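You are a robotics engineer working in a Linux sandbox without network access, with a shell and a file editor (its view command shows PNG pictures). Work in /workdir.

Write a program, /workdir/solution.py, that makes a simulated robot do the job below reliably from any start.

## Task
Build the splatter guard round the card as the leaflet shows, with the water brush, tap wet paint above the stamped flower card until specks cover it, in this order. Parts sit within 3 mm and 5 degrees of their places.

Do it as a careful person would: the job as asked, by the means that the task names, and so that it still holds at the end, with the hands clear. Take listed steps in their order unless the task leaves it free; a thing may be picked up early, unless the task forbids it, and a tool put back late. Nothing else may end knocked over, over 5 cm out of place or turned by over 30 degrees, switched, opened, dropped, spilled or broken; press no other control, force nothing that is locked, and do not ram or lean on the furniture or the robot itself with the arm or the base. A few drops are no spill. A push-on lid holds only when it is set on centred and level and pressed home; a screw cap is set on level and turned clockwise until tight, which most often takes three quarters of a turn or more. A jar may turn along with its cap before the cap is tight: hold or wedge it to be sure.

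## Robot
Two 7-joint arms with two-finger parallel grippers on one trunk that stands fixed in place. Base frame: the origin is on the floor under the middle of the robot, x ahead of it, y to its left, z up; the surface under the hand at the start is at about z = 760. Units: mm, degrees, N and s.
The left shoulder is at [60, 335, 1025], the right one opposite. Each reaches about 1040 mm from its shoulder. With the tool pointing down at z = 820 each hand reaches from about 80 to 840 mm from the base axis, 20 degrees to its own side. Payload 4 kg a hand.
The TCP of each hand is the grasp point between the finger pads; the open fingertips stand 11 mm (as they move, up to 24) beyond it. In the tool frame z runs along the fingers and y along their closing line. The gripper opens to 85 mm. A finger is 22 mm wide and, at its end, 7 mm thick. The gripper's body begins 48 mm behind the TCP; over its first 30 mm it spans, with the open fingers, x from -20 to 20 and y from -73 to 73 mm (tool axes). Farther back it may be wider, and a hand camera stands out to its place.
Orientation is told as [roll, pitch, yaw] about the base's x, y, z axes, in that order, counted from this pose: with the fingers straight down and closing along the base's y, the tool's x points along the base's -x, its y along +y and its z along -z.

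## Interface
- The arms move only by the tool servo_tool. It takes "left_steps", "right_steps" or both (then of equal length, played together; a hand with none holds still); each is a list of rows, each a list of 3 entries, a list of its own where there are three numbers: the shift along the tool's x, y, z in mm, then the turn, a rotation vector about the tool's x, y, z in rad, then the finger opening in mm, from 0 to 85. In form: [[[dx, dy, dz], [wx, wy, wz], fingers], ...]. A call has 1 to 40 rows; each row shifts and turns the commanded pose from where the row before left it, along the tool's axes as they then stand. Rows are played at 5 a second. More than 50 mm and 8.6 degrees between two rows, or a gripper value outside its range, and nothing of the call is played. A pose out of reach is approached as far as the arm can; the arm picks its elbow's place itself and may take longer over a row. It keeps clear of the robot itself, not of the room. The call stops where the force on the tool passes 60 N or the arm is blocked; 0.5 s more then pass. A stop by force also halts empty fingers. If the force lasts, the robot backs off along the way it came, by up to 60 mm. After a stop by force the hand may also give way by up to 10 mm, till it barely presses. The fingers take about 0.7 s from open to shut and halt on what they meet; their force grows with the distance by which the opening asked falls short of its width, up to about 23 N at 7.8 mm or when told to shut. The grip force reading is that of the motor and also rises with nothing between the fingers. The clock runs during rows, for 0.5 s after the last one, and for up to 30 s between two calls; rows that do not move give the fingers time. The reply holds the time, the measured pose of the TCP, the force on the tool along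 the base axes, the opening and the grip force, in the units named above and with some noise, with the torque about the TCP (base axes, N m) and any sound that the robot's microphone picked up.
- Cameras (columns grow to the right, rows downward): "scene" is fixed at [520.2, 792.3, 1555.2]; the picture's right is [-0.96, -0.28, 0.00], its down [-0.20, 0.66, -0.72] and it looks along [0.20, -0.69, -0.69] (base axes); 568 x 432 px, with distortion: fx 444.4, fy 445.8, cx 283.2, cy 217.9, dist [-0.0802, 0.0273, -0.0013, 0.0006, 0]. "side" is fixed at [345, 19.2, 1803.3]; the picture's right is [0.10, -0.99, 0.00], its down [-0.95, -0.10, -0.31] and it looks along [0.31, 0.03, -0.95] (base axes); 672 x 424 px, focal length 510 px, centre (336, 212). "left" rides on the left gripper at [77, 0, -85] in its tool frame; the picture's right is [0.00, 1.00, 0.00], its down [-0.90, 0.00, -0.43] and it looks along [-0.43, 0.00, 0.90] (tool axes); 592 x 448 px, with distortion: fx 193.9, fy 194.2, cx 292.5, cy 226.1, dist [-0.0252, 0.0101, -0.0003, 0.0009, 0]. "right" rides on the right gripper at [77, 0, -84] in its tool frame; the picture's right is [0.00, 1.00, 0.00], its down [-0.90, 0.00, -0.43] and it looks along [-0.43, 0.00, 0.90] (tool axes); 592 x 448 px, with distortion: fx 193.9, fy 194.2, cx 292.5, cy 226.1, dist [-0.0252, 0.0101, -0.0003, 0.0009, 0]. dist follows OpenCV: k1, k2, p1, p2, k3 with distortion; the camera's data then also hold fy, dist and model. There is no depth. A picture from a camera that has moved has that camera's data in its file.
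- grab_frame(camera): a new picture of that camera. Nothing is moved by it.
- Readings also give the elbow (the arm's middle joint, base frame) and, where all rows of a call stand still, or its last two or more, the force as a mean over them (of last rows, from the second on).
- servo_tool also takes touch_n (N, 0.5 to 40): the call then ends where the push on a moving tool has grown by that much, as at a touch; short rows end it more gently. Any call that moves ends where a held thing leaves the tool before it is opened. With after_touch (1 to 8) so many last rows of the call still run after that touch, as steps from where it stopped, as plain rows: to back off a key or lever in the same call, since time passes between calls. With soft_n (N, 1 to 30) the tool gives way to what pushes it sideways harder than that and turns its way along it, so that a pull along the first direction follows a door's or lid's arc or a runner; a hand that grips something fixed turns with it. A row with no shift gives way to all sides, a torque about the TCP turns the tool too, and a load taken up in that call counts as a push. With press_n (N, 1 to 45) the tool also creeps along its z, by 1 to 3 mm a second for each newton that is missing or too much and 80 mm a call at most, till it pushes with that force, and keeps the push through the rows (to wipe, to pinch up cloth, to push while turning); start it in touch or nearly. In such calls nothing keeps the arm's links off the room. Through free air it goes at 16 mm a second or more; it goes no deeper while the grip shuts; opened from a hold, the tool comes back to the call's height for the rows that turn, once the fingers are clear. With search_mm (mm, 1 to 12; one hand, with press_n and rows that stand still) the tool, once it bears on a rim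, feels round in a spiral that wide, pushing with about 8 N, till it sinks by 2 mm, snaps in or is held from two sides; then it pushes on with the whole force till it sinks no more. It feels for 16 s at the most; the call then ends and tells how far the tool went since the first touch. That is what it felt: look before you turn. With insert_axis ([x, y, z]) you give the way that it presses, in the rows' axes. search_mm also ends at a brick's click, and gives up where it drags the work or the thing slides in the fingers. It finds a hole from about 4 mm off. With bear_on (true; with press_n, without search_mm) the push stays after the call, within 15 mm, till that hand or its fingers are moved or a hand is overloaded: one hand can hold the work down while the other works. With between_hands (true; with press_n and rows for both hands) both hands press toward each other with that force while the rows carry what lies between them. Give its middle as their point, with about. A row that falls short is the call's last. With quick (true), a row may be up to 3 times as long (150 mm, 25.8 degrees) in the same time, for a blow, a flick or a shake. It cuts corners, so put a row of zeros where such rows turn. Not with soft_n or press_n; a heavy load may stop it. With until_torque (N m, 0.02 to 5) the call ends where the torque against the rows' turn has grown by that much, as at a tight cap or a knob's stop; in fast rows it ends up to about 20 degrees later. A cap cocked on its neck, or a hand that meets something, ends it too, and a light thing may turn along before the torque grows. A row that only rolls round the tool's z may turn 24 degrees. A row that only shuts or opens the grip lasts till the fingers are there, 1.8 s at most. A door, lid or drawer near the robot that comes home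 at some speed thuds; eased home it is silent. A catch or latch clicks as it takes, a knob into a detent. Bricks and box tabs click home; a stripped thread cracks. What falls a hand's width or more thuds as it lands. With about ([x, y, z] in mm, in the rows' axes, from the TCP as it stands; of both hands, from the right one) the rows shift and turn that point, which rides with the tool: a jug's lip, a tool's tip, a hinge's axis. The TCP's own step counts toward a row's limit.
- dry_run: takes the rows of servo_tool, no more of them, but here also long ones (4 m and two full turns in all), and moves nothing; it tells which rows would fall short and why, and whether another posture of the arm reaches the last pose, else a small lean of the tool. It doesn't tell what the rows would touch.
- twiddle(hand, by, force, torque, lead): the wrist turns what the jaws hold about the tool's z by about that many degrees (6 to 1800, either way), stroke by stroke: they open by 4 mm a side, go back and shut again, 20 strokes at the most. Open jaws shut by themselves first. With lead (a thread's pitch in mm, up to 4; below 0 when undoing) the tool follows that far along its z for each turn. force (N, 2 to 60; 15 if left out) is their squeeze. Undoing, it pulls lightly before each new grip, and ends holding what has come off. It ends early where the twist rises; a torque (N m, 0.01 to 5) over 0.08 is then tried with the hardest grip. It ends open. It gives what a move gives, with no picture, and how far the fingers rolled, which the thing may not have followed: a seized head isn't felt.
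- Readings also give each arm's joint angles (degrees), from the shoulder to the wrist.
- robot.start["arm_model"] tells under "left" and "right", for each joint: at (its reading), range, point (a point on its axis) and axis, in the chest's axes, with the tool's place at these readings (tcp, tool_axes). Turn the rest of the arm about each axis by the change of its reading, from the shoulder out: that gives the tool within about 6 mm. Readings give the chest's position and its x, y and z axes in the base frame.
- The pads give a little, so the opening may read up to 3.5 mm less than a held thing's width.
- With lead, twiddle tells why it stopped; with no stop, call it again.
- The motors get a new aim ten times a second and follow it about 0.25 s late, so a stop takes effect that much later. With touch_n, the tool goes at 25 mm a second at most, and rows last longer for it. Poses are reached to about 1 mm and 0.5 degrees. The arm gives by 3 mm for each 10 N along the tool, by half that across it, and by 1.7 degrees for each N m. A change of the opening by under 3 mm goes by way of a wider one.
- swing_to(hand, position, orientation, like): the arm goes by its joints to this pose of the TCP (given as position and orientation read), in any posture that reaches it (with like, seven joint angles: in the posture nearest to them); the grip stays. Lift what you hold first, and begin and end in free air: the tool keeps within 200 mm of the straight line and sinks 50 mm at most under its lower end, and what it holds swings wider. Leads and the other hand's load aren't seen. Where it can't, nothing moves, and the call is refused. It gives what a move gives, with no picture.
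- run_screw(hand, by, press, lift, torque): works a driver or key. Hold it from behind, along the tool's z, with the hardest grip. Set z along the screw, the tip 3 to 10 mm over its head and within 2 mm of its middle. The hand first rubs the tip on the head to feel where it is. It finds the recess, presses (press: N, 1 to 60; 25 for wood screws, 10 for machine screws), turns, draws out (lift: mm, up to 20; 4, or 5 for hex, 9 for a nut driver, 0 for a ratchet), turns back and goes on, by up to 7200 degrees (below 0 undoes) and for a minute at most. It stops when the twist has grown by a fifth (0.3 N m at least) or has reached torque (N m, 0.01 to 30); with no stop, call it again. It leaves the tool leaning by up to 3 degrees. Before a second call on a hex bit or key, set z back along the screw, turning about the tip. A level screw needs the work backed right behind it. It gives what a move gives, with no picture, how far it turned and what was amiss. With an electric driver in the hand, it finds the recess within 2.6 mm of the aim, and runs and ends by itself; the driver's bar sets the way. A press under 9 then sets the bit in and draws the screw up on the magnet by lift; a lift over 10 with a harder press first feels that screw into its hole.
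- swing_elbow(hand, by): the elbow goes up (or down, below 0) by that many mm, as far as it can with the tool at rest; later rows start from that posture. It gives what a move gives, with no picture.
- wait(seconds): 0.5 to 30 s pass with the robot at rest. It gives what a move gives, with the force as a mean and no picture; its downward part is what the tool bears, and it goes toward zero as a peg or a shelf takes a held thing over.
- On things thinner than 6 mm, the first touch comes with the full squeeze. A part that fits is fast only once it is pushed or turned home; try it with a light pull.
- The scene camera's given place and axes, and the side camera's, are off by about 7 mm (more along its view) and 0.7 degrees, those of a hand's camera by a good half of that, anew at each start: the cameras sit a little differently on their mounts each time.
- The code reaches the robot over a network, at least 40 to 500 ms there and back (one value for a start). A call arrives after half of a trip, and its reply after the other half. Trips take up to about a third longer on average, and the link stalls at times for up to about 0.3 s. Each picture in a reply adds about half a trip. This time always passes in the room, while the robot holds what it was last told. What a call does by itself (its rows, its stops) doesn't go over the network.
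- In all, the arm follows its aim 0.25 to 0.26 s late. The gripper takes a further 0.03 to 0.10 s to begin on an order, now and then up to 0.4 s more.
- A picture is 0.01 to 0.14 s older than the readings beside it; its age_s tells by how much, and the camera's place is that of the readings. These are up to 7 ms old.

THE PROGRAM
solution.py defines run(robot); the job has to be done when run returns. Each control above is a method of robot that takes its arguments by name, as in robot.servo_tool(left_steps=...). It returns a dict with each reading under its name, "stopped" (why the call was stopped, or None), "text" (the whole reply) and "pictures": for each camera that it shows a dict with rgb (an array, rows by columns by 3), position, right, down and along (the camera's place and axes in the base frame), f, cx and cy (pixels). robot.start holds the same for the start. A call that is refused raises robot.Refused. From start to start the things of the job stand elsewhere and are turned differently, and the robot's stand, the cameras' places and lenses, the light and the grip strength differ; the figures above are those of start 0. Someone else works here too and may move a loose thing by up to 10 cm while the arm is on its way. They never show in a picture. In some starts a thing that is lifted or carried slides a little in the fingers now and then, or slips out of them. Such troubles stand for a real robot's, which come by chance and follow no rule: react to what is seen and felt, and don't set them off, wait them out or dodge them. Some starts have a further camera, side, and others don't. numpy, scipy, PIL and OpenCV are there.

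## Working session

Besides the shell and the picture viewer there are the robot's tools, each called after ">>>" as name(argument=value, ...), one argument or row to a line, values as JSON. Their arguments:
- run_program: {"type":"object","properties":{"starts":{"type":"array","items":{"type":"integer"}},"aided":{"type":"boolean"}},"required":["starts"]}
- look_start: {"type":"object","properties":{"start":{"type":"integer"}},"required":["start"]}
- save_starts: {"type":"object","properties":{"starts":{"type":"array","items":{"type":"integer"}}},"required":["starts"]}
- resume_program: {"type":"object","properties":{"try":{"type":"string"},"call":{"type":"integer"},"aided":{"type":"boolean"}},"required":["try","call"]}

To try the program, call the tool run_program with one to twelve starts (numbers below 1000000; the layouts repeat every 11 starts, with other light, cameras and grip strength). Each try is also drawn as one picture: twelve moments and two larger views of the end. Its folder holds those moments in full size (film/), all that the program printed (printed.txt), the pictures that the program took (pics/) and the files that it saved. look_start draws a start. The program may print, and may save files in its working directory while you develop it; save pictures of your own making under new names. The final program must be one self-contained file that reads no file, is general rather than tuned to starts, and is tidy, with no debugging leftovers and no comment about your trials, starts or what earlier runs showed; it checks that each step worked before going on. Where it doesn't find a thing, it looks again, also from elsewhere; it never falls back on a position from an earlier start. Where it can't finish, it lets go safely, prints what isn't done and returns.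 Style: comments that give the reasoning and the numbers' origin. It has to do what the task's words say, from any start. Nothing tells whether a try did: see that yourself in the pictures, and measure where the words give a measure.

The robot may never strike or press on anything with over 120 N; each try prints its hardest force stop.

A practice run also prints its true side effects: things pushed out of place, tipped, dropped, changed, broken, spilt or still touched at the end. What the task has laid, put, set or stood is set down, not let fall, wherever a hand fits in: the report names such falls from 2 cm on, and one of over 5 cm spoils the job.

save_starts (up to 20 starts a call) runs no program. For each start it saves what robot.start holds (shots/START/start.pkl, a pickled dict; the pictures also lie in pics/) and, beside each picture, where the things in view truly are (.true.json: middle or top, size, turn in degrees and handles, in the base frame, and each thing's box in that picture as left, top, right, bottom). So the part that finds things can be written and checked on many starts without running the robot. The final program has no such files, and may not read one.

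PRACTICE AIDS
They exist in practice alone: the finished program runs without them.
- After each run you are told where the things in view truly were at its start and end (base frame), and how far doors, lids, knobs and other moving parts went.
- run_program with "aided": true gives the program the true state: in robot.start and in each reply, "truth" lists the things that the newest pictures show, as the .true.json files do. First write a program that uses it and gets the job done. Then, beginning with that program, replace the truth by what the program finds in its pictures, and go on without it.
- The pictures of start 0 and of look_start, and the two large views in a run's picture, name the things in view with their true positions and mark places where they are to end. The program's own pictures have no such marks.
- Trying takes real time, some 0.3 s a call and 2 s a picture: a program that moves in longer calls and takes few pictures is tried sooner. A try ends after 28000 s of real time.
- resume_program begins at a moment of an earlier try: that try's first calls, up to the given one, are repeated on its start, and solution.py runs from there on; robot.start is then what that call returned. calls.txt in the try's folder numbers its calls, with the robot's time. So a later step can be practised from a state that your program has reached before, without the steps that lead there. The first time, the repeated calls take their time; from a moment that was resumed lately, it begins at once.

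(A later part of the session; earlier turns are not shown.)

View /workdir/view/all_side.png

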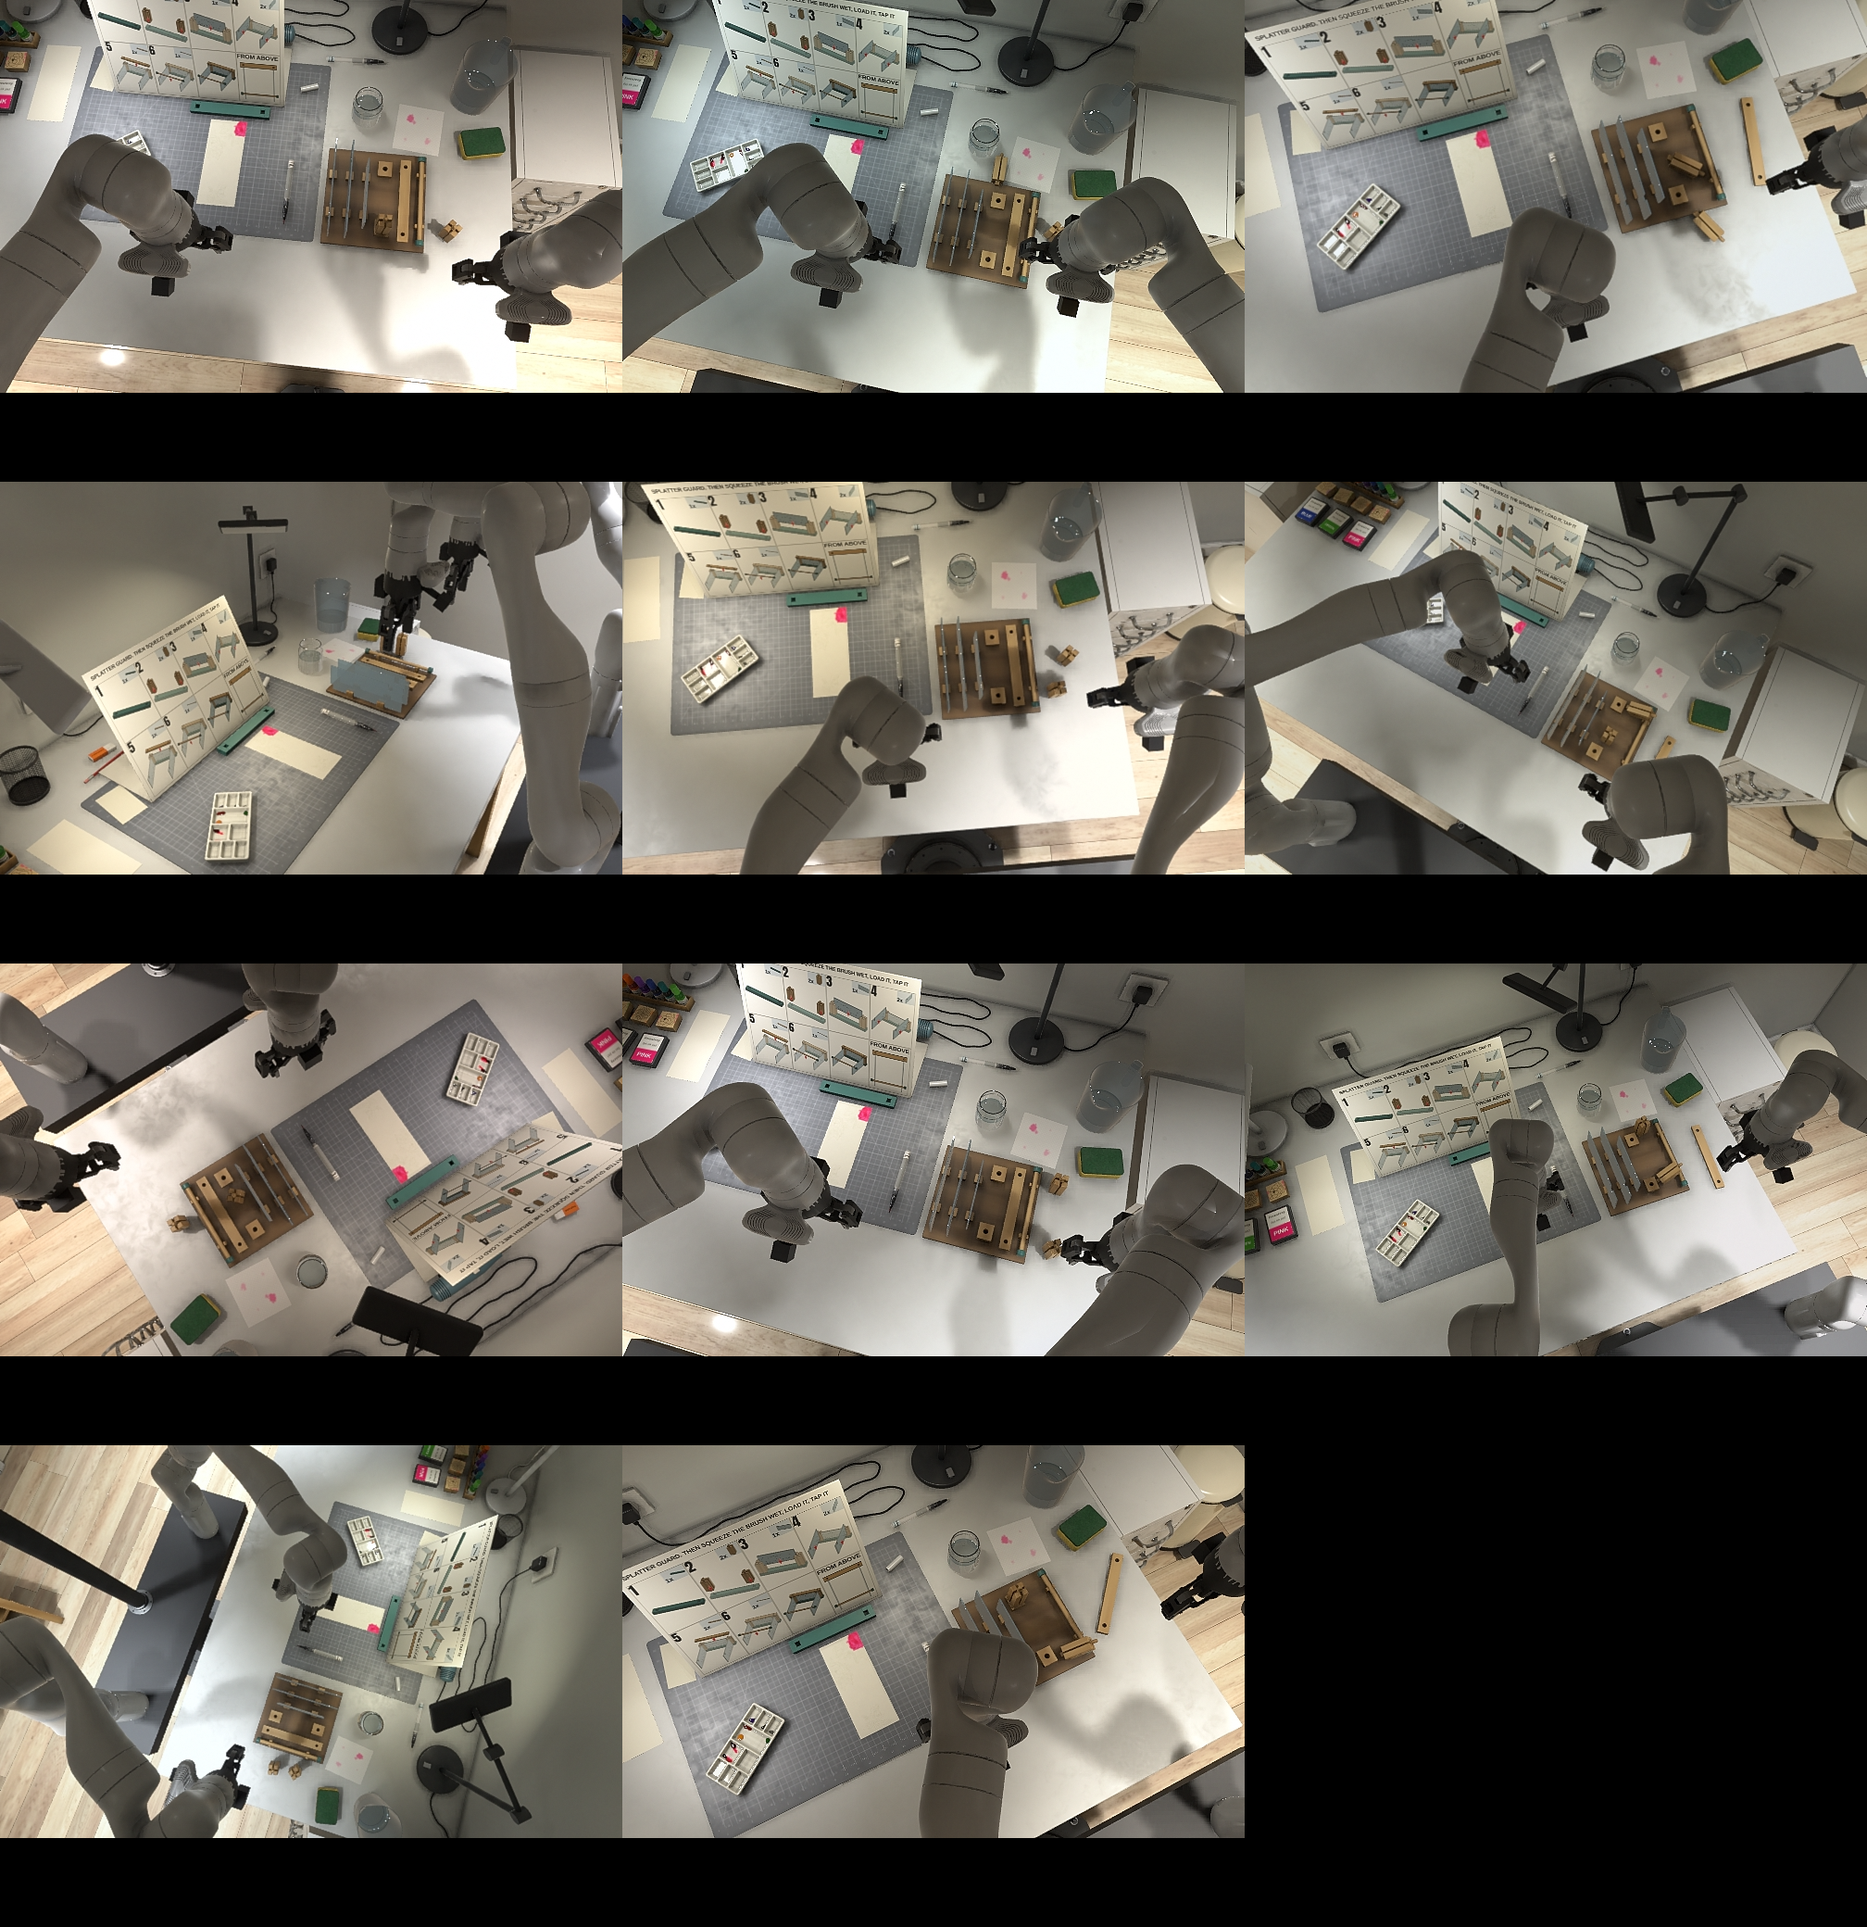

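View /workdir/view/all_scene.png

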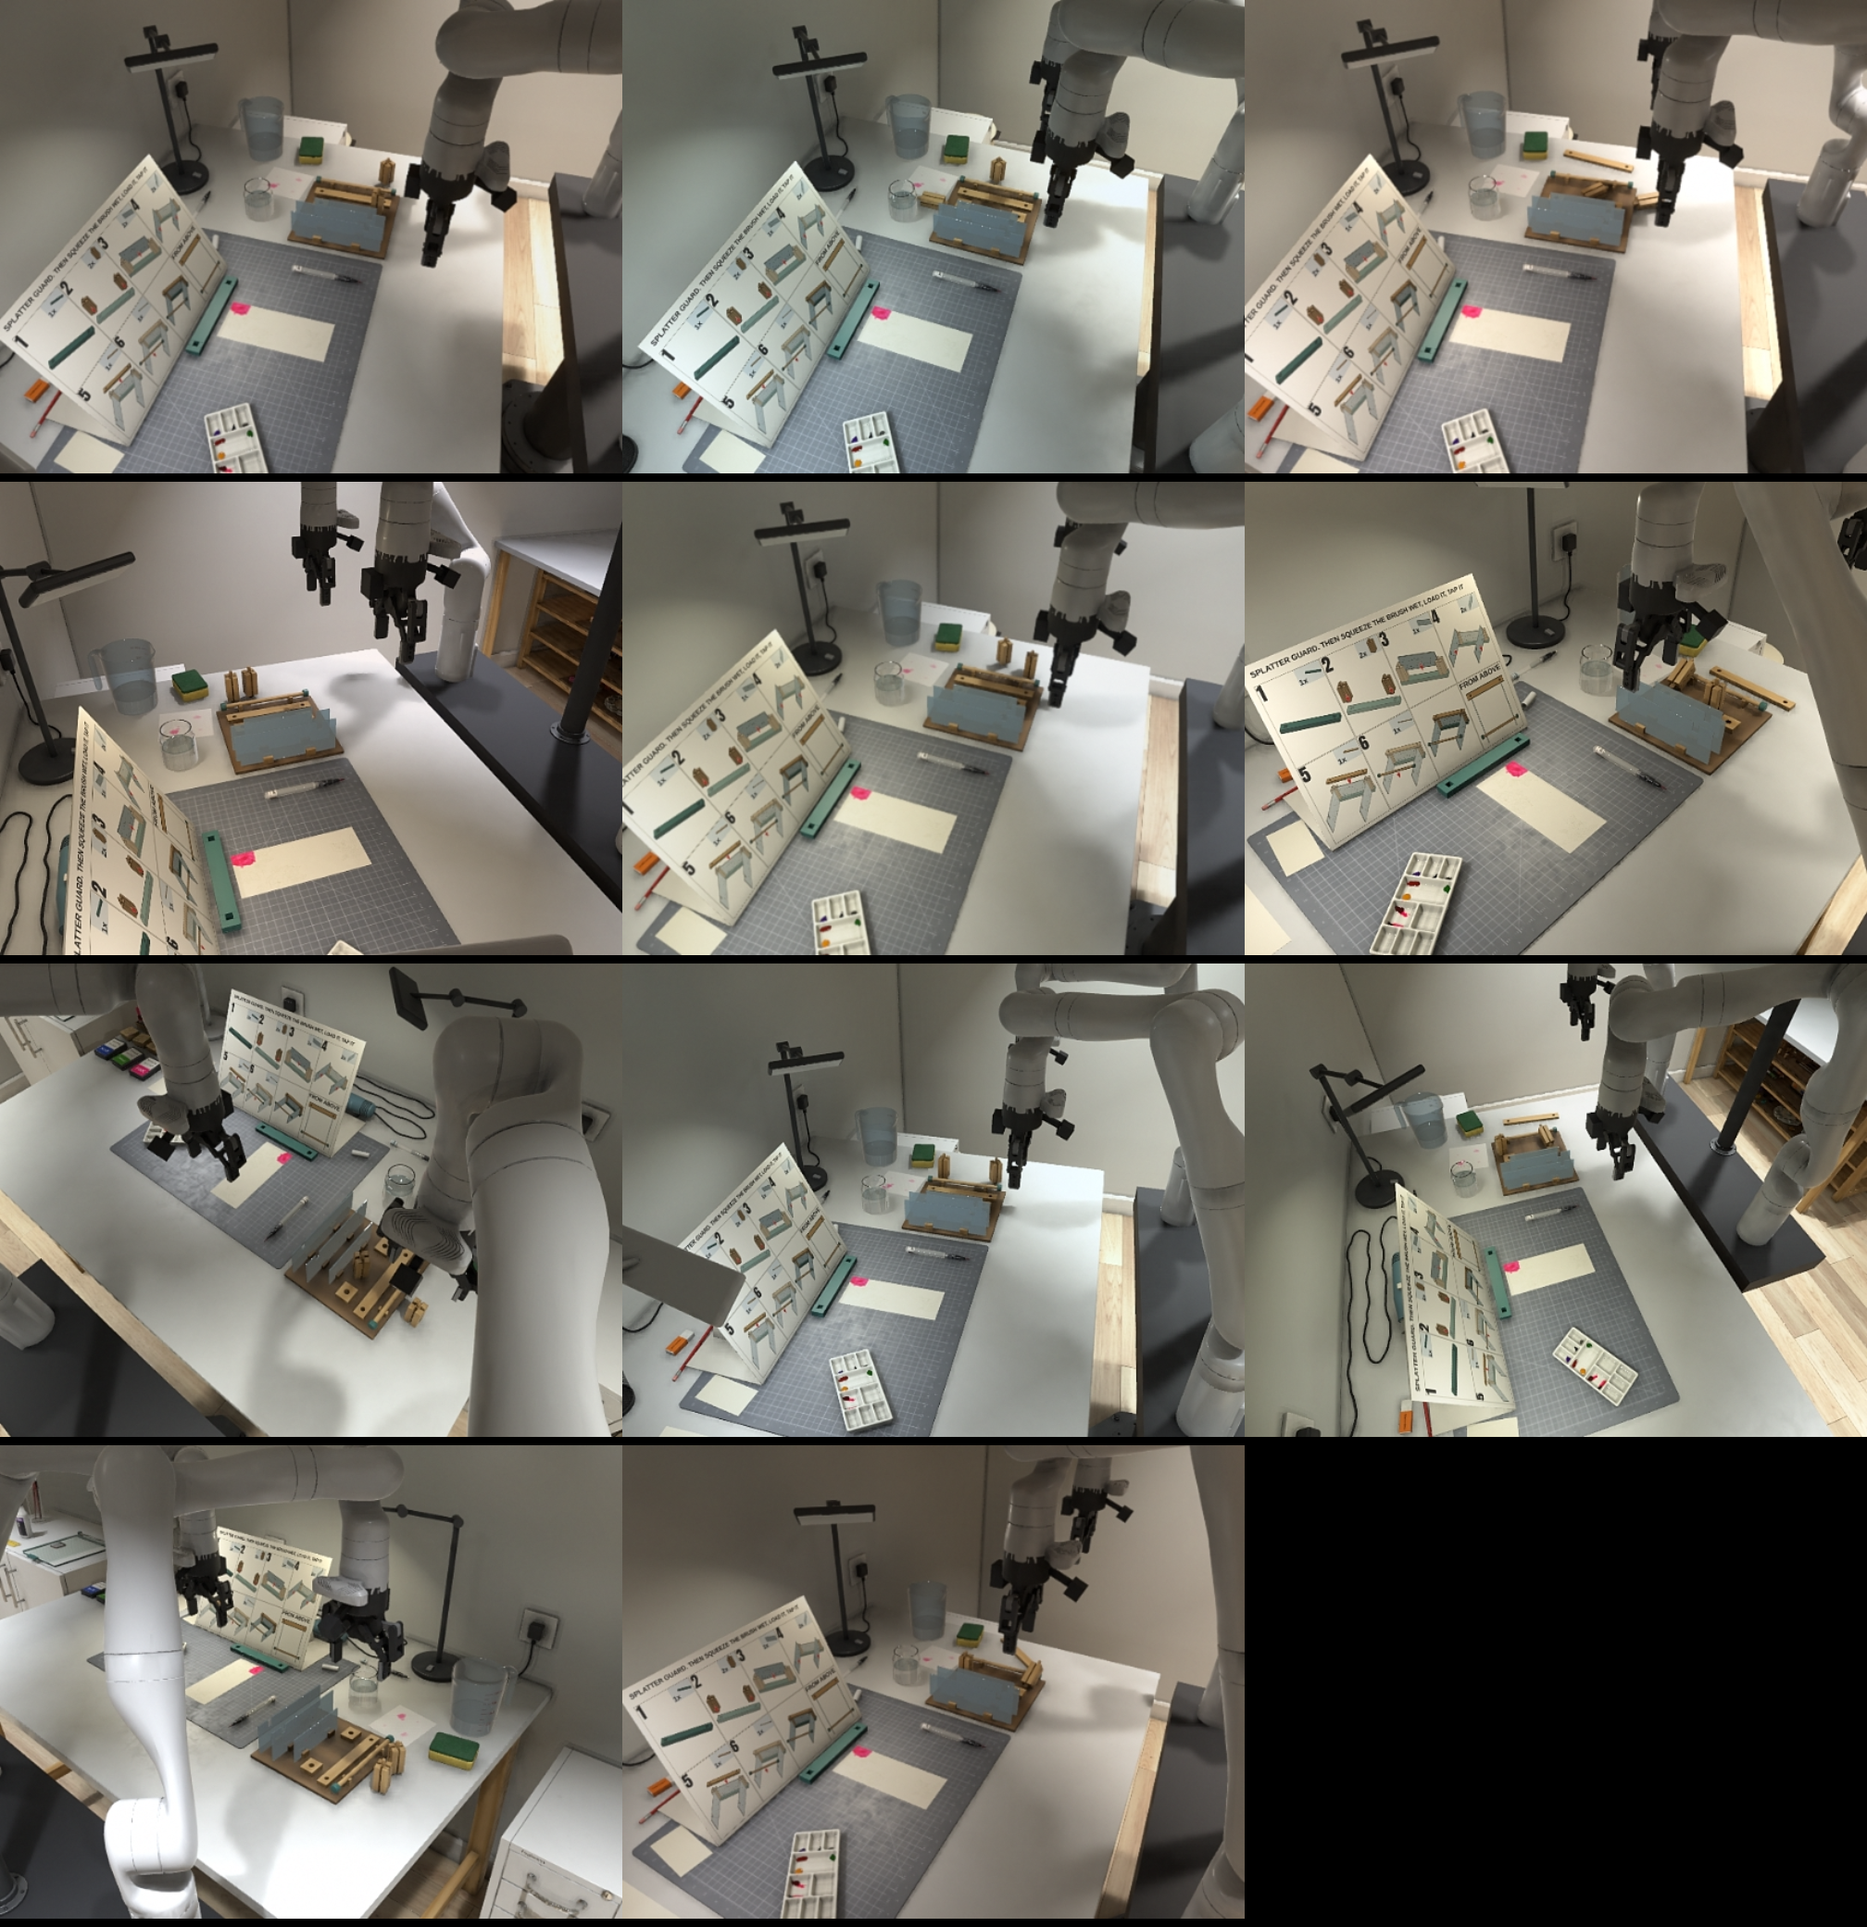

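```bash
cd /workdir; cat > dev/base0.py <<'E'
import numpy as np, cv2, pickle, json
from scipy.spatial.transform import Rotation as Rot
R0=np.diag([-1.,1.,-1.])
def rpy(r,p,y): return Rot.from_euler('xyz',[r,p,y],degrees=True).as_matrix()@R0
def to_rpy(R): return Rot.from_matrix(R@R0).as_euler('xyz',degrees=True)
CAM_P=np.array([77.,0,-85.])
CAM_R=np.array([[0,1,0],[-0.902,0,-0.4317],[-0.4317,0,0.902]]).T
class Bot:
    def __init__(s,robot):
        s.r=robot; s.last=robot.start; s.grip={'left':85,'right':85}; s.n=0
    def pose(s,h): return np.array(s.last[h+'_position'],float), rpy(*s.last[h+'_orientation'])
    def rows(s,p0,Ra,p1,Rb,g,step=45,ang=8):
        rv=Rot.from_matrix(Ra.T@Rb).as_rotvec()
        n=int(max(1,np.ceil(np.linalg.norm(p1-p0)/step),np.ceil(np.degrees(np.linalg.norm(rv))/ang)))
        out=[];R=Ra
        for i in range(n):
            out.append([(R.T@(p1-p0)/n).tolist(),(rv/n).tolist(),g]); R=R@Rot.from_rotvec(rv/n).as_matrix()
        return out
    def move(s,h,p,R=None,g=None,step=45,ang=8,still=0,**kw):
        p0,Ra=s.pose(h)
        if R is None:R=Ra
        if g is not None:s.grip[h]=g
        rows=s.rows(p0,Ra,np.array(p,float),R,s.grip[h],step,ang)+[[[0,0,0],[0,0,0],s.grip[h]]]*still
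        for i in range(0,len(rows),40):
            s.last=s.r.servo_tool(**{h+'_steps':rows[i:i+40]},**kw)
        p1,R1=s.pose(h)
        print('move',h,np.round(p,1),'err',np.round(p1-p,1),round(np.degrees(Rot.from_matrix(R1.T@R).magnitude()),2),s.last['stopped'],s.last[h+'_joint angles'],list(s.last.get('pictures',{})),s.last['t'])
        return s.last
    def look(s,h,name):
        r=s.r.grab_frame(camera=h)
        pickle.dump(r,open(f'{name}.pkl','wb'))
        return r
    def view(s,h,target,dist,R,name):
        along=R@CAM_R[:,2]
        c=np.array(target,float)-dist*along
        s.move(h,c-R@CAM_P,R,still=1)
        return s.look(h,name)
E
cat dev/base0.py > solution.py; cat >> solution.py <<'E'
def run(robot):
    b=Bot(robot)
    print(robot.start['text'])
    print([x for x in dir(robot) if not x.startswith('_')])
    R=rpy(0,-80,0)
    b.move('left',[600,360,1050],R)
    print(b.last['text'])
    print(b.last.keys())
    for i,(y,z) in enumerate([(500,1030),(400,1030),(310,1030),(220,1030)]):
        b.move('left',[800,y,z],R,still=1); r=b.look('left',f'leaf{i}')
    print(r['text'],r.keys())
    print(json.dumps(r.get('truth')))
    R=rpy(0,-65,0)
    for i,(y,z) in enumerate([(220,900),(310,900),(400,900),(500,900)]):
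        b.move('left',[775,y,z],R,still=1); b.look('left',f'leaf{i+4}')
    b.move('left',[650,360,980],R,still=1); b.look('left','leafall')
E
```

```text
(no output)
```

>>> run_program(
  starts=[8],
  aided=true,
)

```text
start 8: the program ran to its end; ended at 24 s after 19 calls; force stops 0; side effects: none; picture: runs/002_start8/film.png
truly, at the start (base frame, mm): grooved post middle [520.0, -170.0, 795.0], turned 9.0 degrees; long guard panel middle [590.0, 1.0, 805.0], turned -2.0 degrees; grooved post middle [669.0, -153.0, 810.0], turned 10.0 degrees; long guard panel middle [589.0, -37.0, 805.0], turned -2.0 degrees; short guard panel middle [583.0, -75.0, 798.0], turned -2.0 degrees; wooden guard brace middle [536.0, -299.0, 765.0], turned -6.0 degrees; wooden tapping rod middle [579.0, -199.0, 786.0], turned -92.0 degrees; water brush middle [610.0, 116.0, 770.0], turned 90.0 degrees; stamped flower card middle [643.0, 278.0, 763.0], its own corners [[535.0, 322.0, 763.0], [536.0, 233.0, 763.0], [752.0, 235.0, 763.0], [751.0, 323.0, 763.0]], 100% lying open; water brush head middle [540.0, 116.0, 770.0], turned 90.0 degrees; cutting mat middle [701.0, 350.0, 761.0], turned -90.0 degrees; green guard rail middle [776.0, 279.0, 770.0], turned -90.0 degrees; small project board middle [582.0, -99.0, 773.0], turned -92.0 degrees; porcelain palette middle [620.0, 535.0, 771.0], turned -55.0 degrees; splatter guard leaflet middle [884.0, 360.0, 902.0], turned -90.0 degrees
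truly, at the end (base frame, mm): grooved post middle [520.0, -170.0, 795.0], turned 9.0 degrees; long guard panel middle [590.0, 1.0, 805.0], turned -2.0 degrees; grooved post middle [669.0, -153.0, 810.0], turned 10.0 degrees; long guard panel middle [589.0, -37.0, 805.0], turned -2.0 degrees; short guard panel middle [583.0, -75.0, 798.0], turned -2.0 degrees; wooden guard brace middle [536.0, -299.0, 765.0], turned -6.0 degrees; wooden tapping rod middle [579.0, -199.0, 786.0], turned -92.0 degrees; water brush middle [610.0, 116.0, 770.0], turned 90.0 degrees; stamped flower card middle [643.0, 278.0, 763.0], its own corners [[535.0, 322.0, 763.0], [536.0, 233.0, 763.0], [752.0, 235.0, 763.0], [751.0, 323.0, 763.0]], 100% lying open; cutting mat middle [701.0, 350.0, 761.0], turned -90.0 degrees; splatter guard leaflet middle [884.0, 360.0, 902.0], turned -90.0 degrees; green guard rail middle [776.0, 279.0, 770.0], turned -90.0 degrees; porcelain palette middle [620.0, 535.0, 771.0], turned -55.0 degrees; water brush head middle [540.0, 116.0, 770.0], turned 90.0 degrees; paper offcut middle [856.0, 605.0, 763.0], its own corners [[810.0, 642.0, 763.0], [802.0, 582.0, 763.0], [901.0, 569.0, 763.0], [909.0, 628.0, 763.0]], 100% lying open; heat tool switch middle [995.0, 252.0, 815.0], slid to 0.0 (shut 0.0, open 8.0)
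truly, parts that move: white lamp head turns from 0 (shut) to 35 (open) degrees: -0 at the start, -0 to -0 on the way, -0 at the end; heat tool switch slides from 0 (shut) to 8 (open) mm: 0 at the start, 0 to 0 on the way, 0 at the end; black lamp head turns from 0 (shut) to 35 (open) degrees: -0 at the start, -0 to -0 on the way, -0 at the end
me": "short guard panel", "centre": [583.0, -75.0, 798.0], "size": [149.0, 3.0, 59.0], "yaw": -2.0, "tilt": 0, "foot_top_z": [769.0, 828.0]}, {"name": "wooden guard brace", "centre": [536.0, -299.0, 765.0], "size": [194.0, 24.0, 10.0], "yaw": -6.0, "tilt": 0, "foot_top_z": [760.0, 770.0]}, {"name": "wooden tapping rod", "centre": [579.0, -199.0, 786.0], "size": [18.0, 18.0, 208.0], "yaw": -92.0, "tilt": 90, "foot_top_z": [775.0, 797.0]}, {"name": "water brush", "centre": [610.0, 116.0, 770.0], "size": [13.0, 13.0, 103.0], "yaw": 90.0, "tilt": 90, "foot_top_z": [762.0, 777.0]}, {"name": "stamped flower card", "centre": [643.0, 278.0, 763.0], "corners": [[752.0, 235.0, 763.0], [751.0, 323.0, 763.0], [535.0, 322.0, 763.0], [536.0, 233.0, 763.0]], "top_z": 763.0, "own_corners": [[535.0, 322.0, 763.0], [536.0, 233.0, 763.0], [752.0, 235.0, 763.0], [751.0, 323.0, 763.0]], "lies_open": 1.0}, {"name": "splatter guard leaflet", "centre": [884.0, 360.0, 902.0], "size": [420.0, 170.0, 277.0], "yaw": -90.0, "tilt": 0, "foot_top_z": [763.0, 1041.0]}, {"name": "black lamp head", "centre": [905.0, 42.0, 1188.0], "moves": "turns", "axis": [0.75, 0.66, 0.0], "pivot": [961.0, -22.0, 1185.0], "now": -0.0, "shut_open": [0.0, 35.0]}, {"name": "green guard rail", "centre": [776.0, 279.0, 770.0], "size": [194.0, 28.0, 14.0], "yaw": -90.0, "tilt": 0, "foot_top_z": [763.0, 777.0]}, {"name": "heat tool switch", "centre": [995.0, 252.0, 815.0], "moves": "slides",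 "axis": [0.0, 1.0, 0.0], "now": 0.0, "shut_open": [0.0, 8.0]}, {"name": "brush cover", "centre": [856.0, 94.0, 771.0], "size": [16.0, 16.0, 44.0], "yaw": 20.0, "tilt": 90, "foot_top_z": [761.0, 780.0]}, {"name": "craft heat tool", "centre": [995.0, 250.0, 786.0], "size": [210.0, 50.0, 52.0], "yaw": -90.0, "tilt": 0, "foot_top_z": [760.0, 812.0]}, {"name": "cutting mat", "centre": [701.0, 350.0, 761.0], "size": [610.0, 457.0, 3.0], "yaw": -90.0, "tilt": 0, "foot_top_z": [760.0, 763.0]}]
move left [775 220 900] err [ 1.3  1.6 -0.3] 0.2 None [-26.6, 87.6, -85.9, 104.8, 154.3, 77.3, 91.1] [] 16.3
move left [775 310 900] err [-0.9 -0.6 -0.2] 0.28 None [-38.9, 87.6, -86.2, 107.7, 153.6, 68.7, 95.0] [] 17.7
move left [775 400 900] err [-0.3  0.5 -1. ] 0.22 None [-50.5, 87.3, -85.7, 106.5, 151.8, 57.0, 100.7] [] 19.4
move left [775 500 900] err [ 0.8 -1.9  0.3] 0.28 None [-60.5, 85.9, -84.0, 101.2, 147.2, 42.6, 108.6] [] 21.8
move left [650 360 980] err [0.2 0.  0.3] 0.31 None [-53.5, 74.8, -93.7, 129.0, 141.8, 73.8, 90.3] [] 23.9
```

```bash
cd /workdir; ls runs runs/002_start8 runs/002_start8/*/; cut -c1-600 runs/002_start8/printed.txt | sed -n 20,90p; cat runs/002_start8/calls.txt | cut -c1-200 | head -8
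```

```text
runs:
002_start8

runs/002_start8:
calls.txt
film
film.png
leaf0.pkl
leaf1.pkl
leaf2.pkl
leaf3.pkl
leaf4.pkl
leaf5.pkl
leaf6.pkl
leaf7.pkl
leafall.pkl
pics
printed.txt
solution.py

runs/002_start8/film/:
00_0s.png
01_0s.png
02_6s.png
03_6s.png
04_13s.png
05_13s.png
06_18s.png
07_18s.png
08_24s.png
09_24s.png
10_24s.png
11_24s.png

runs/002_start8/pics/:
000_left.json
000_left.png
000_right.json
000_right.png
000_scene.json
000_scene.png
000_side.json
000_side.png
004_left.json
004_left.png
006_left.json
006_left.png
009_left.json
009_left.png
011_left.json
011_left.png
013_left.json
013_left.png
016_left.json
016_left.png
018_left.json
018_left.png
020_left.json
020_left.png
023_left.json
023_left.png
['Refused', 'start']
move left [ 600  360 1050] err [ 0.2 -0.8  0.8] 0.33 None [-56.0, 75.0, -97.3, 142.1, 155.7, 84.7, 83.5] [] 5.8
t: 5.8
left_position: [600.2, 359.2, 1050.8]
left_orientation: [0.7, -80.0, -1.0]
left_force: [0.6, 1.6, -1.0]
left_torque: [0.02, -0.09, 0.0]
left_gripper_width: 85.0
left_finger_force: 0.0
left_joint angles: [-56.0, 75.0, -97.3, 142.1, 155.7, 84.7, 83.5]
left_elbow: [276.4, 676.6, 1140.3]
right_position: [402.7, -221.8, 1106.0]
right_orientation: [0.0, -0.1, 0.0]
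right_force: [-0.1, 0.2, -0.6]
right_torque: [0.0, -0.03, 0.01]
right_gripper_width: 85.3
right_finger_force: 0.1
right_joint angles: [-37.9, 18.9, -75.5, 87.3, 18.3, 87.8, 142.5]
right_elbow: [156.5, -415.9, 1423.7]
left joints allow a turn about the tool's z of: [150.0, -320.0]
chest position: [-0.0, 0.0, 1024.7]
chest axes: [[1.0, 0.0, 0.0], [0.0, 1.0, -0.0001], [0.0, 0.0001, 1.0]]
dict_keys(['stopped', 'text', 't', 'left_position', 'left_orientation', 'left_force', 'left_torque', 'left_gripper_width', 'left_finger_force', 'left_joint angles', 'left_elbow', 'right_position', 'right_orientation', 'right_force', 'right_torque', 'right_gripper_width', 'right_finger_force', 'right_joint angles', 'right_elbow', "left joints allow a turn about the tool's z of", 'chest position', 'chest axes', 'truth', 'pictures'])
move left [ 800  500 1030] err [-1.4  2.2 -0.8] 0.45 None [-61.0, 82.5, -90.0, 100.4, 158.4, 40.4, 99.8] [] 7.8
move left [ 800  400 1030] err [0.9 0.5 0.5] 0.26 None [-50.3, 82.8, -91.0, 105.4, 161.3, 55.8, 95.9] [] 10.2
move left [ 800  310 1030] err [-0.6 -2.  -1. ] 0.36 None [-38.9, 82.6, -90.3, 106.9, 163.2, 67.7, 91.9] [] 12.5
move left [ 800  220 1030] err [-0.4  0.9  0.6] 0.11 None [-26.7, 81.5, -89.4, 104.0, 162.2, 76.8, 89.7] [] 14.7
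taken dict_keys(['stopped', 'text', 'taken', 'truth', 'pictures'])
[{"name": "grooved post", "centre": [520.0, -170.0, 795.0], "size": [28.0, 28.0, 83.0], "yaw": 9.0, "tilt": 67, "foot_top_z": [765.0, 825.0]}, {"name": "long guard panel", "centre": [590.0, 1.0, 805.0], "size": [208.0, 3.0, 73.0], "yaw": -2.0, "tilt": 0, "foot_top_z": [769.0, 842.0]}, {"name": "grooved post", "centre": [669.0, -153.0, 810.0], "size": [28.0, 28.0, 83.0], "yaw": 10.0, "tilt": 0, "foot_top_z": [769.0, 852.0]}, {"name": "long guard panel", "centre": [589.0, -37.0, 805.0], "size": [208.0, 3.0, 73.0], "yaw": -2.0, "tilt": 0, "foot_top_z": [769.0, 842.0]}, {"name": "short guard panel
move left [775 220 900] err [ 1.3  1.6 -0.3] 0.2 None [-26.6, 87.6, -85.9, 104.8, 154.3, 77.3, 91.1] [] 16.3
move left [775 310 900] err [-0.9 -0.6 -0.2] 0.28 None [-38.9, 87.6, -86.2, 107.7, 153.6, 68.7, 95.0] [] 17.7
move left [775 400 900] err [-0.3  0.5 -1. ] 0.22 None [-50.5, 87.3, -85.7, 106.5, 151.8, 57.0, 100.7] [] 19.4
move left [775 500 900] err [ 0.8 -1.9  0.3] 0.28 None [-60.5, 85.9, -84.0, 101.2, 147.2, 42.6, 108.6] [] 21.8
move left [650 360 980] err [0.2 0.  0.3] 0.31 None [-53.5, 74.8, -93.7, 129.0, 141.8, 73.8, 90.3] [] 23.9
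1 5.8 s servo_tool
2 7.8 s servo_tool
3 7.9 s grab_frame
4 10.2 s servo_tool
5 10.3 s grab_frame
6 12.5 s servo_tool
7 12.6 s grab_frame
8 14.7 s servo_tool
```

```bash
cd /workdir; cat > dev/mont.py <<'E'
import sys,cv2,numpy as np
def mont(ims,cols):
    h=max(i.shape[0] for i in ims);w=max(i.shape[1] for i in ims)
    ims=[np.pad(i,((0,h-i.shape[0]),(0,w-i.shape[1]),(0,0))) for i in ims]
    while len(ims)%cols: ims.append(ims[0]*0)
    return np.vstack([np.hstack(ims[i:i+cols]) for i in range(0,len(ims),cols)])
if __name__=='__main__':
    out=sys.argv[1];cols=int(sys.argv[2]);sc=float(sys.argv[3]);rot=int(sys.argv[4])
    ims=[cv2.imread(f) for f in sys.argv[5:]]
    if rot: ims=[i[::-1,::-1] for i in ims]
    ims=[cv2.resize(i,None,fx=sc,fy=sc,interpolation=cv2.INTER_CUBIC if sc>1 else cv2.INTER_AREA) for i in ims]
    cv2.imwrite(out,mont(ims,cols))
E
python3 dev/mont.py view/a.png 3 0.8 1 runs/002_start8/pics/0{04,06,09,11,13,16,18,20,23}_left.png
```

```text
(no output)
```

View /workdir/view/a.png

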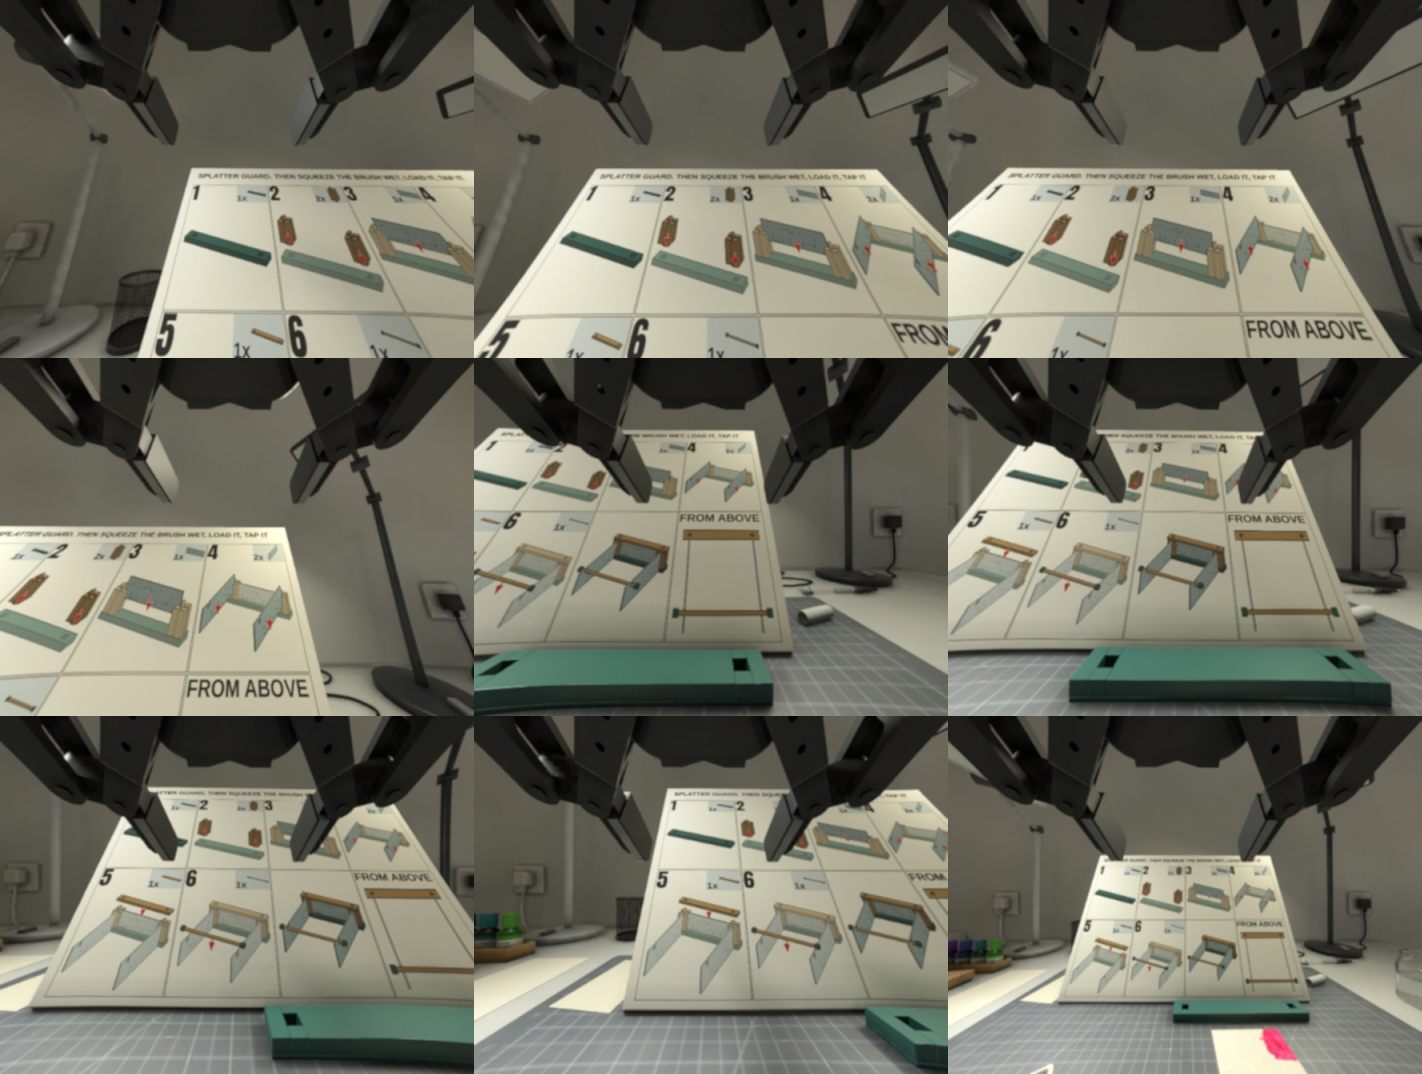

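```bash
cd /workdir; cat dev/base0.py > solution.py; cat >> solution.py <<'E'
def run(robot):
    b=Bot(robot)
    R=rpy(0,-47.5,0)
    b.move('left',[600,360,1050],R)
    k=0
    for z,ys in ((985,(510,410,310,210)),(860,(210,310,410,510))):
        for y in ys:
            b.view('left',[799+(z-763)*85/278,y,z],145,R,f'leaf{k}');k+=1
    b.move('left',[650,500,950],rpy(0,0,0))
    b.view('left',[625,535,770],160,rpy(0,15,35),'pal0')
    b.view('left',[640,545,770],150,rpy(0,-20,35),'pal1')
    b.move('left',[650,400,900],rpy(0,0,0))
    b.view('left',[790,279,770],170,rpy(0,0,0),'rail0')
    b.view('left',[660,279,770],200,rpy(0,10,0),'card0')
    b.move('left',[600,160,900],rpy(0,0,-90))
    b.view('left',[590,106,770],150,rpy(0,0,-90),'brush0')
    b.move('left',[590,90,880],rpy(0,-45,-90))
    b.view('left',[590,0,820],160,rpy(0,-50,-90),'pan0')
    b.view('left',[660,0,820],145,rpy(0,-50,-90),'pan1')
    b.view('left',[520,0,820],145,rpy(0,-50,-90),'pan2')
    b.move('left',[500,300,1000],rpy(0,0,0))
    b.view('right',[600,-150,790],240,rpy(0,15,0),'b0')
    b.view('right',[680,-153,850],140,rpy(0,10,0),'b1')
    b.view('right',[540,-170,800],170,rpy(0,10,0),'b2')
    b.move('right',[450,-170,900],rpy(0,-20,0))
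    b.view('right',[520,-170,810],190,rpy(0,-45,0),'b3')
    b.view('right',[520,-60,810],190,rpy(0,-45,0),'b4')
    b.move('right',[450,-270,950],rpy(0,-20,0))
    b.move('right',[580,-300,950],rpy(0,0,90))
    b.view('right',[540,-290,770],160,rpy(0,10,90),'brace0')
    b.view('right',[580,-190,800],180,rpy(0,-30,90),'b5')
    b.view('right',[669,-153,820],160,rpy(0,-45,90),'b6')
    b.view('right',[520,-170,810],160,rpy(0,-45,90),'b7')
    b.move('right',[580,-250,950],rpy(0,0,90))
    b.view('right',[580,-60,820],170,rpy(0,0,90),'b8')
E
```

```text
(no output)
```

>>> run_program(
  starts=[8],
  aided=true,
)

```text
start 8: the program ran to its end; ended at 68 s after 62 calls; force stops 0; side effects: none; picture: runs/003_start8/film.png
truly, at the start (base frame, mm): grooved post middle [520.0, -170.0, 795.0], turned 9.0 degrees; long guard panel middle [590.0, 1.0, 805.0], turned -2.0 degrees; grooved post middle [669.0, -153.0, 810.0], turned 10.0 degrees; long guard panel middle [589.0, -37.0, 805.0], turned -2.0 degrees; short guard panel middle [583.0, -75.0, 798.0], turned -2.0 degrees; wooden guard brace middle [536.0, -299.0, 765.0], turned -6.0 degrees; wooden tapping rod middle [579.0, -199.0, 786.0], turned -92.0 degrees; water brush middle [610.0, 116.0, 770.0], turned 90.0 degrees; stamped flower card middle [643.0, 278.0, 763.0], its own corners [[535.0, 322.0, 763.0], [536.0, 233.0, 763.0], [752.0, 235.0, 763.0], [751.0, 323.0, 763.0]], 100% lying open; water brush head middle [540.0, 116.0, 770.0], turned 90.0 degrees; cutting mat middle [701.0, 350.0, 761.0], turned -90.0 degrees; green guard rail middle [776.0, 279.0, 770.0], turned -90.0 degrees; small project board middle [582.0, -99.0, 773.0], turned -92.0 degrees; porcelain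 palette middle [620.0, 535.0, 771.0], turned -55.0 degrees; splatter guard leaflet middle [884.0, 360.0, 902.0], turned -90.0 degrees
truly, at the end (base frame, mm): grooved post middle [520.0, -170.0, 795.0], turned 9.0 degrees; long guard panel middle [590.0, 1.0, 805.0], turned -2.0 degrees; grooved post middle [669.0, -153.0, 810.0], turned 10.0 degrees; long guard panel middle [589.0, -37.0, 805.0], turned -2.0 degrees; short guard panel middle [583.0, -75.0, 798.0], turned -2.0 degrees; wooden guard brace middle [536.0, -299.0, 765.0], turned -6.0 degrees; wooden tapping rod middle [579.0, -199.0, 786.0], turned -92.0 degrees; water brush middle [610.0, 116.0, 770.0], turned 90.0 degrees; stamped flower card middle [643.0, 278.0, 763.0], its own corners [[535.0, 322.0, 763.0], [536.0, 233.0, 763.0], [752.0, 235.0, 763.0], [751.0, 323.0, 763.0]], 100% lying open; small project board middle [582.0, -99.0, 773.0], turned -92.0 degrees; sponge middle [745.0, -325.0, 776.0]; water brush head middle [540.0, 116.0, 770.0], turned 90.0 degrees; paper towel middle [775.0, -180.0, 760.0], its own corners [[721.0, -119.0, 760.0], [710.0, -229.0, 760.0], [829.0, -241.0, 760.0], [840.0, -132.0, 760.0]], 100% lying open; cutting mat middle [701.0, 350.0, 761.0], turned -90.0 degrees; porcelain palette middle [620.0, 535.0, 771.0], turned -55.0 degrees; green guard rail middle [776.0, 279.0, 770.0], turned -90.0 degrees
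truly, parts that move: white lamp head turns from 0 (shut) to 35 (open) degrees: -0 at the start, -0 to -0 on the way, -0 at the end; heat tool switch slides from 0 (shut) to 8 (open) mm: 0 at the start, 0 to 0 on the way, 0 at the end; black lamp head turns from 0 (shut) to 35 (open) degrees: -0 at the start, -0 to -0 on the way, -0 at the end; water brush tuft turns from 0 (shut) to 65 (open) degrees: 0 at the start, 0 to 0 on the way, 0 at the end
.4, 62.8, 47.8, 128.3, -97.1, 18.1] [] 29.9
move left [600 160 900] err [-0.3  0.2  1. ] 0.2 None [42.4, 48.7, 51.1, 73.9, 142.6, -74.4, 98.7] [] 33.1
move left [590.   93.8 820.3] err [ 0.7 -1.7 -0.7] 0.14 None [47.1, 55.9, 47.5, 75.0, 138.4, -66.9, 93.7] [] 34.6
move left [590  90 880] err [ 0.6  0.5 -0.1] 0.22 None [18.4, 48.2, 27.8, 88.4, 109.0, -73.8, 130.8] [] 36.7
move left [590.   40.3 864.2] err [0.3 1.3 0.1] 0.2 None [19.0, 51.3, 23.3, 88.6, 103.0, -71.7, 133.2] [] 38.0
move left [660.   25.8 860.5] err [-1.  -0.   1.1] 0.14 None [18.0, 58.6, 24.0, 71.0, 103.7, -75.1, 122.8] [] 39.4
move left [520.   25.8 860.5] err [-0.4 -1.7 -1.4] 0.17 None [23.0, 46.3, 22.5, 103.4, 98.7, -66.9, 142.4] [] 41.1
move left [ 500  300 1000] err [1.  0.5 0.7] 0.22 None [47.8, 33.2, 71.7, 91.3, 148.1, -79.0, 27.2] [] 44.7
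move right [ 608.3 -150.   923.9] err [-0.   0.9 -1.1] 0.1 None [1.4, 62.3, -52.4, 42.7, 36.1, 101.0, 145.3] [] 46.9
move right [ 703.5 -153.   887.8] err [-2.5 -1.4  0.1] 0.32 None [13.9, 77.1, -45.8, 1.2, 42.6, 111.5, 164.4] [] 48.8
move right [ 555.4 -170.   866.7] err [2.6 0.  0.6] 0.22 None [-8.6, 57.1, -55.3, 71.9, 38.9, 80.6, 135.6] [] 51.2
move right [ 450 -170  900] err [-0.8  0.8  0.1] 0.25 None [-9.7, 25.4, -51.7, 121.1, 56.0, 39.1, 99.6] [] 53.0
move right [ 455.4 -170.   867.5] err [ 0.8 -1.2  0.4] 0.37 None [11.6, 34.6, -40.2, 143.7, 119.5, 57.4, 25.0] [] 55.3
move right [455.4 -60.  867.5] err [-0.5  0.8 -0.1] 0.24 None [27.7, 39.3, -40.5, 128.2, 102.3, 61.3, 33.4] [] 56.9
move right [ 450 -270  950] err [-0.1  0.8  0.9] 0.51 None [-50.0, 36.0, -90.8, 121.7, 61.2, 56.8, 109.7] [] 59.2
move right [ 580 -300  950] err [-40.5   9.1  -0.6] 29.56 None [-30.2, 83.1, -123.7, 93.2, 84.2, 117.3, 175.3] [] 62.1
move right [ 540.  -271.9  827. ] err [ -1.5 -17.7 119.4] 32.12 None [-29.9, 83.1, -123.1, 93.5, 84.2, 117.3, 175.4] [] 63.0
move right [ 580.  -229.3  866.6] err [-42.2 -59.3  78.9] 37.53 None [-30.1, 83.4, -123.4, 93.9, 84.2, 116.9, 175.6] [] 64.0
move right [ 669.  -189.3  867.6] err [-130.8  -97.6   76.5] 48.16 None [-29.8, 84.1, -124.2, 94.1, 84.8, 117.4, 175.5] [] 65.0
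move right [ 520.  -206.3  857.6] err [ 16.6 -78.4  83.7] 47.06 None [-29.9, 85.3, -125.3, 95.2, 85.3, 117.5, 175.3] [] 66.0
move right [ 580 -250  950] err [-43.6 -33.2  -9.1] 28.55 None [-29.8, 85.3, -125.2, 95.2, 85.2, 117.4, 175.2] [] 67.0
move right [580.  -56.4 888.3] err [ -42.9 -206.7   47.7] 26.46 None [-26.9, 85.6, -124.6, 94.7, 86.0, 117.5, 175.2] [] 67.8
```

```bash
cd /workdir; cat > dev/cam0.py <<'E'
import numpy as np,cv2,pickle
def proj(p,X):
    X=np.asarray(X,float);d=X-p['position']
    x=d@p['right'];y=d@p['down'];z=d@p['along']
    x=x/z;y=y/z
    if 'dist' in p:
        k1,k2,p1,p2,k3=p['dist'];r=x*x+y*y;f=1+k1*r+k2*r*r+k3*r**3
        x,y=x*f+2*p1*x*y+p2*(r+2*x*x),y*f+p1*(r+2*y*y)+2*p2*x*y
    return np.stack([p['f']*x+p['cx'],p.get('fy',p['f'])*y+p['cy']],-1)
def load(f):
    r=pickle.load(open(f,'rb'));return list(r['pictures'].values())[0]
def ortho(p,o,u,v,w,h,s):
    U,V=np.meshgrid((np.arange(int(w*s))+.5)/s-w/2,(np.arange(int(h*s))+.5)/s-h/2)
    X=np.array(o,float)+U[...,None]*np.array(u,float)+V[...,None]*np.array(v,float)
    q=proj(p,X).astype(np.float32)
    return cv2.remap(p['rgb'],q[...,0],q[...,1],cv2.INTER_CUBIC)
E
cd dev; python3 -c "
from cam0 import *
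from mont import mont
k=0;ims={}
for z,ys in ((985,(510,410,310,210)),(860,(210,310,410,510))):
  for y in ys:
    p=load(f'../runs/003_start8/leaf{k}.pkl');k+=1
    zz=z-25
    ims[(-z,-y)]=ortho(p,[799+(zz-763)*85/278,y,zz],[0,-1,0],[-.292,0,-.956],105,125,3.6)[...,::-1]
cv2.imwrite('../view/a.png',mont([ims[k] for k in sorted(ims)],4))
ims=[load(f'../runs/003_start8/{n}.pkl')['rgb'][::-1,::-1,::-1][90:400,96:496] for n in 'pal0 pal1 rail0 card0 brush0 pan0 pan1 pan2 b0'.split()]
cv2.imwrite('../view/b.png',cv2.resize(mont(ims,3),None,fx=1.3,fy=1.3,interpolation=cv2.INTER_CUBIC))
ims=[load(f'../runs/003_start8/{n}.pkl')['rgb'][::-1,::-1,::-1][120:350,146:446] for n in 'b1 b2 b3 b4'.split()]
cv2.imwrite('../view/c.png',cv2.resize(mont(ims,2),None,fx=2.3,fy=2.3,interpolation=cv2.INTER_CUBIC))
"
```

```text
(no output)
```

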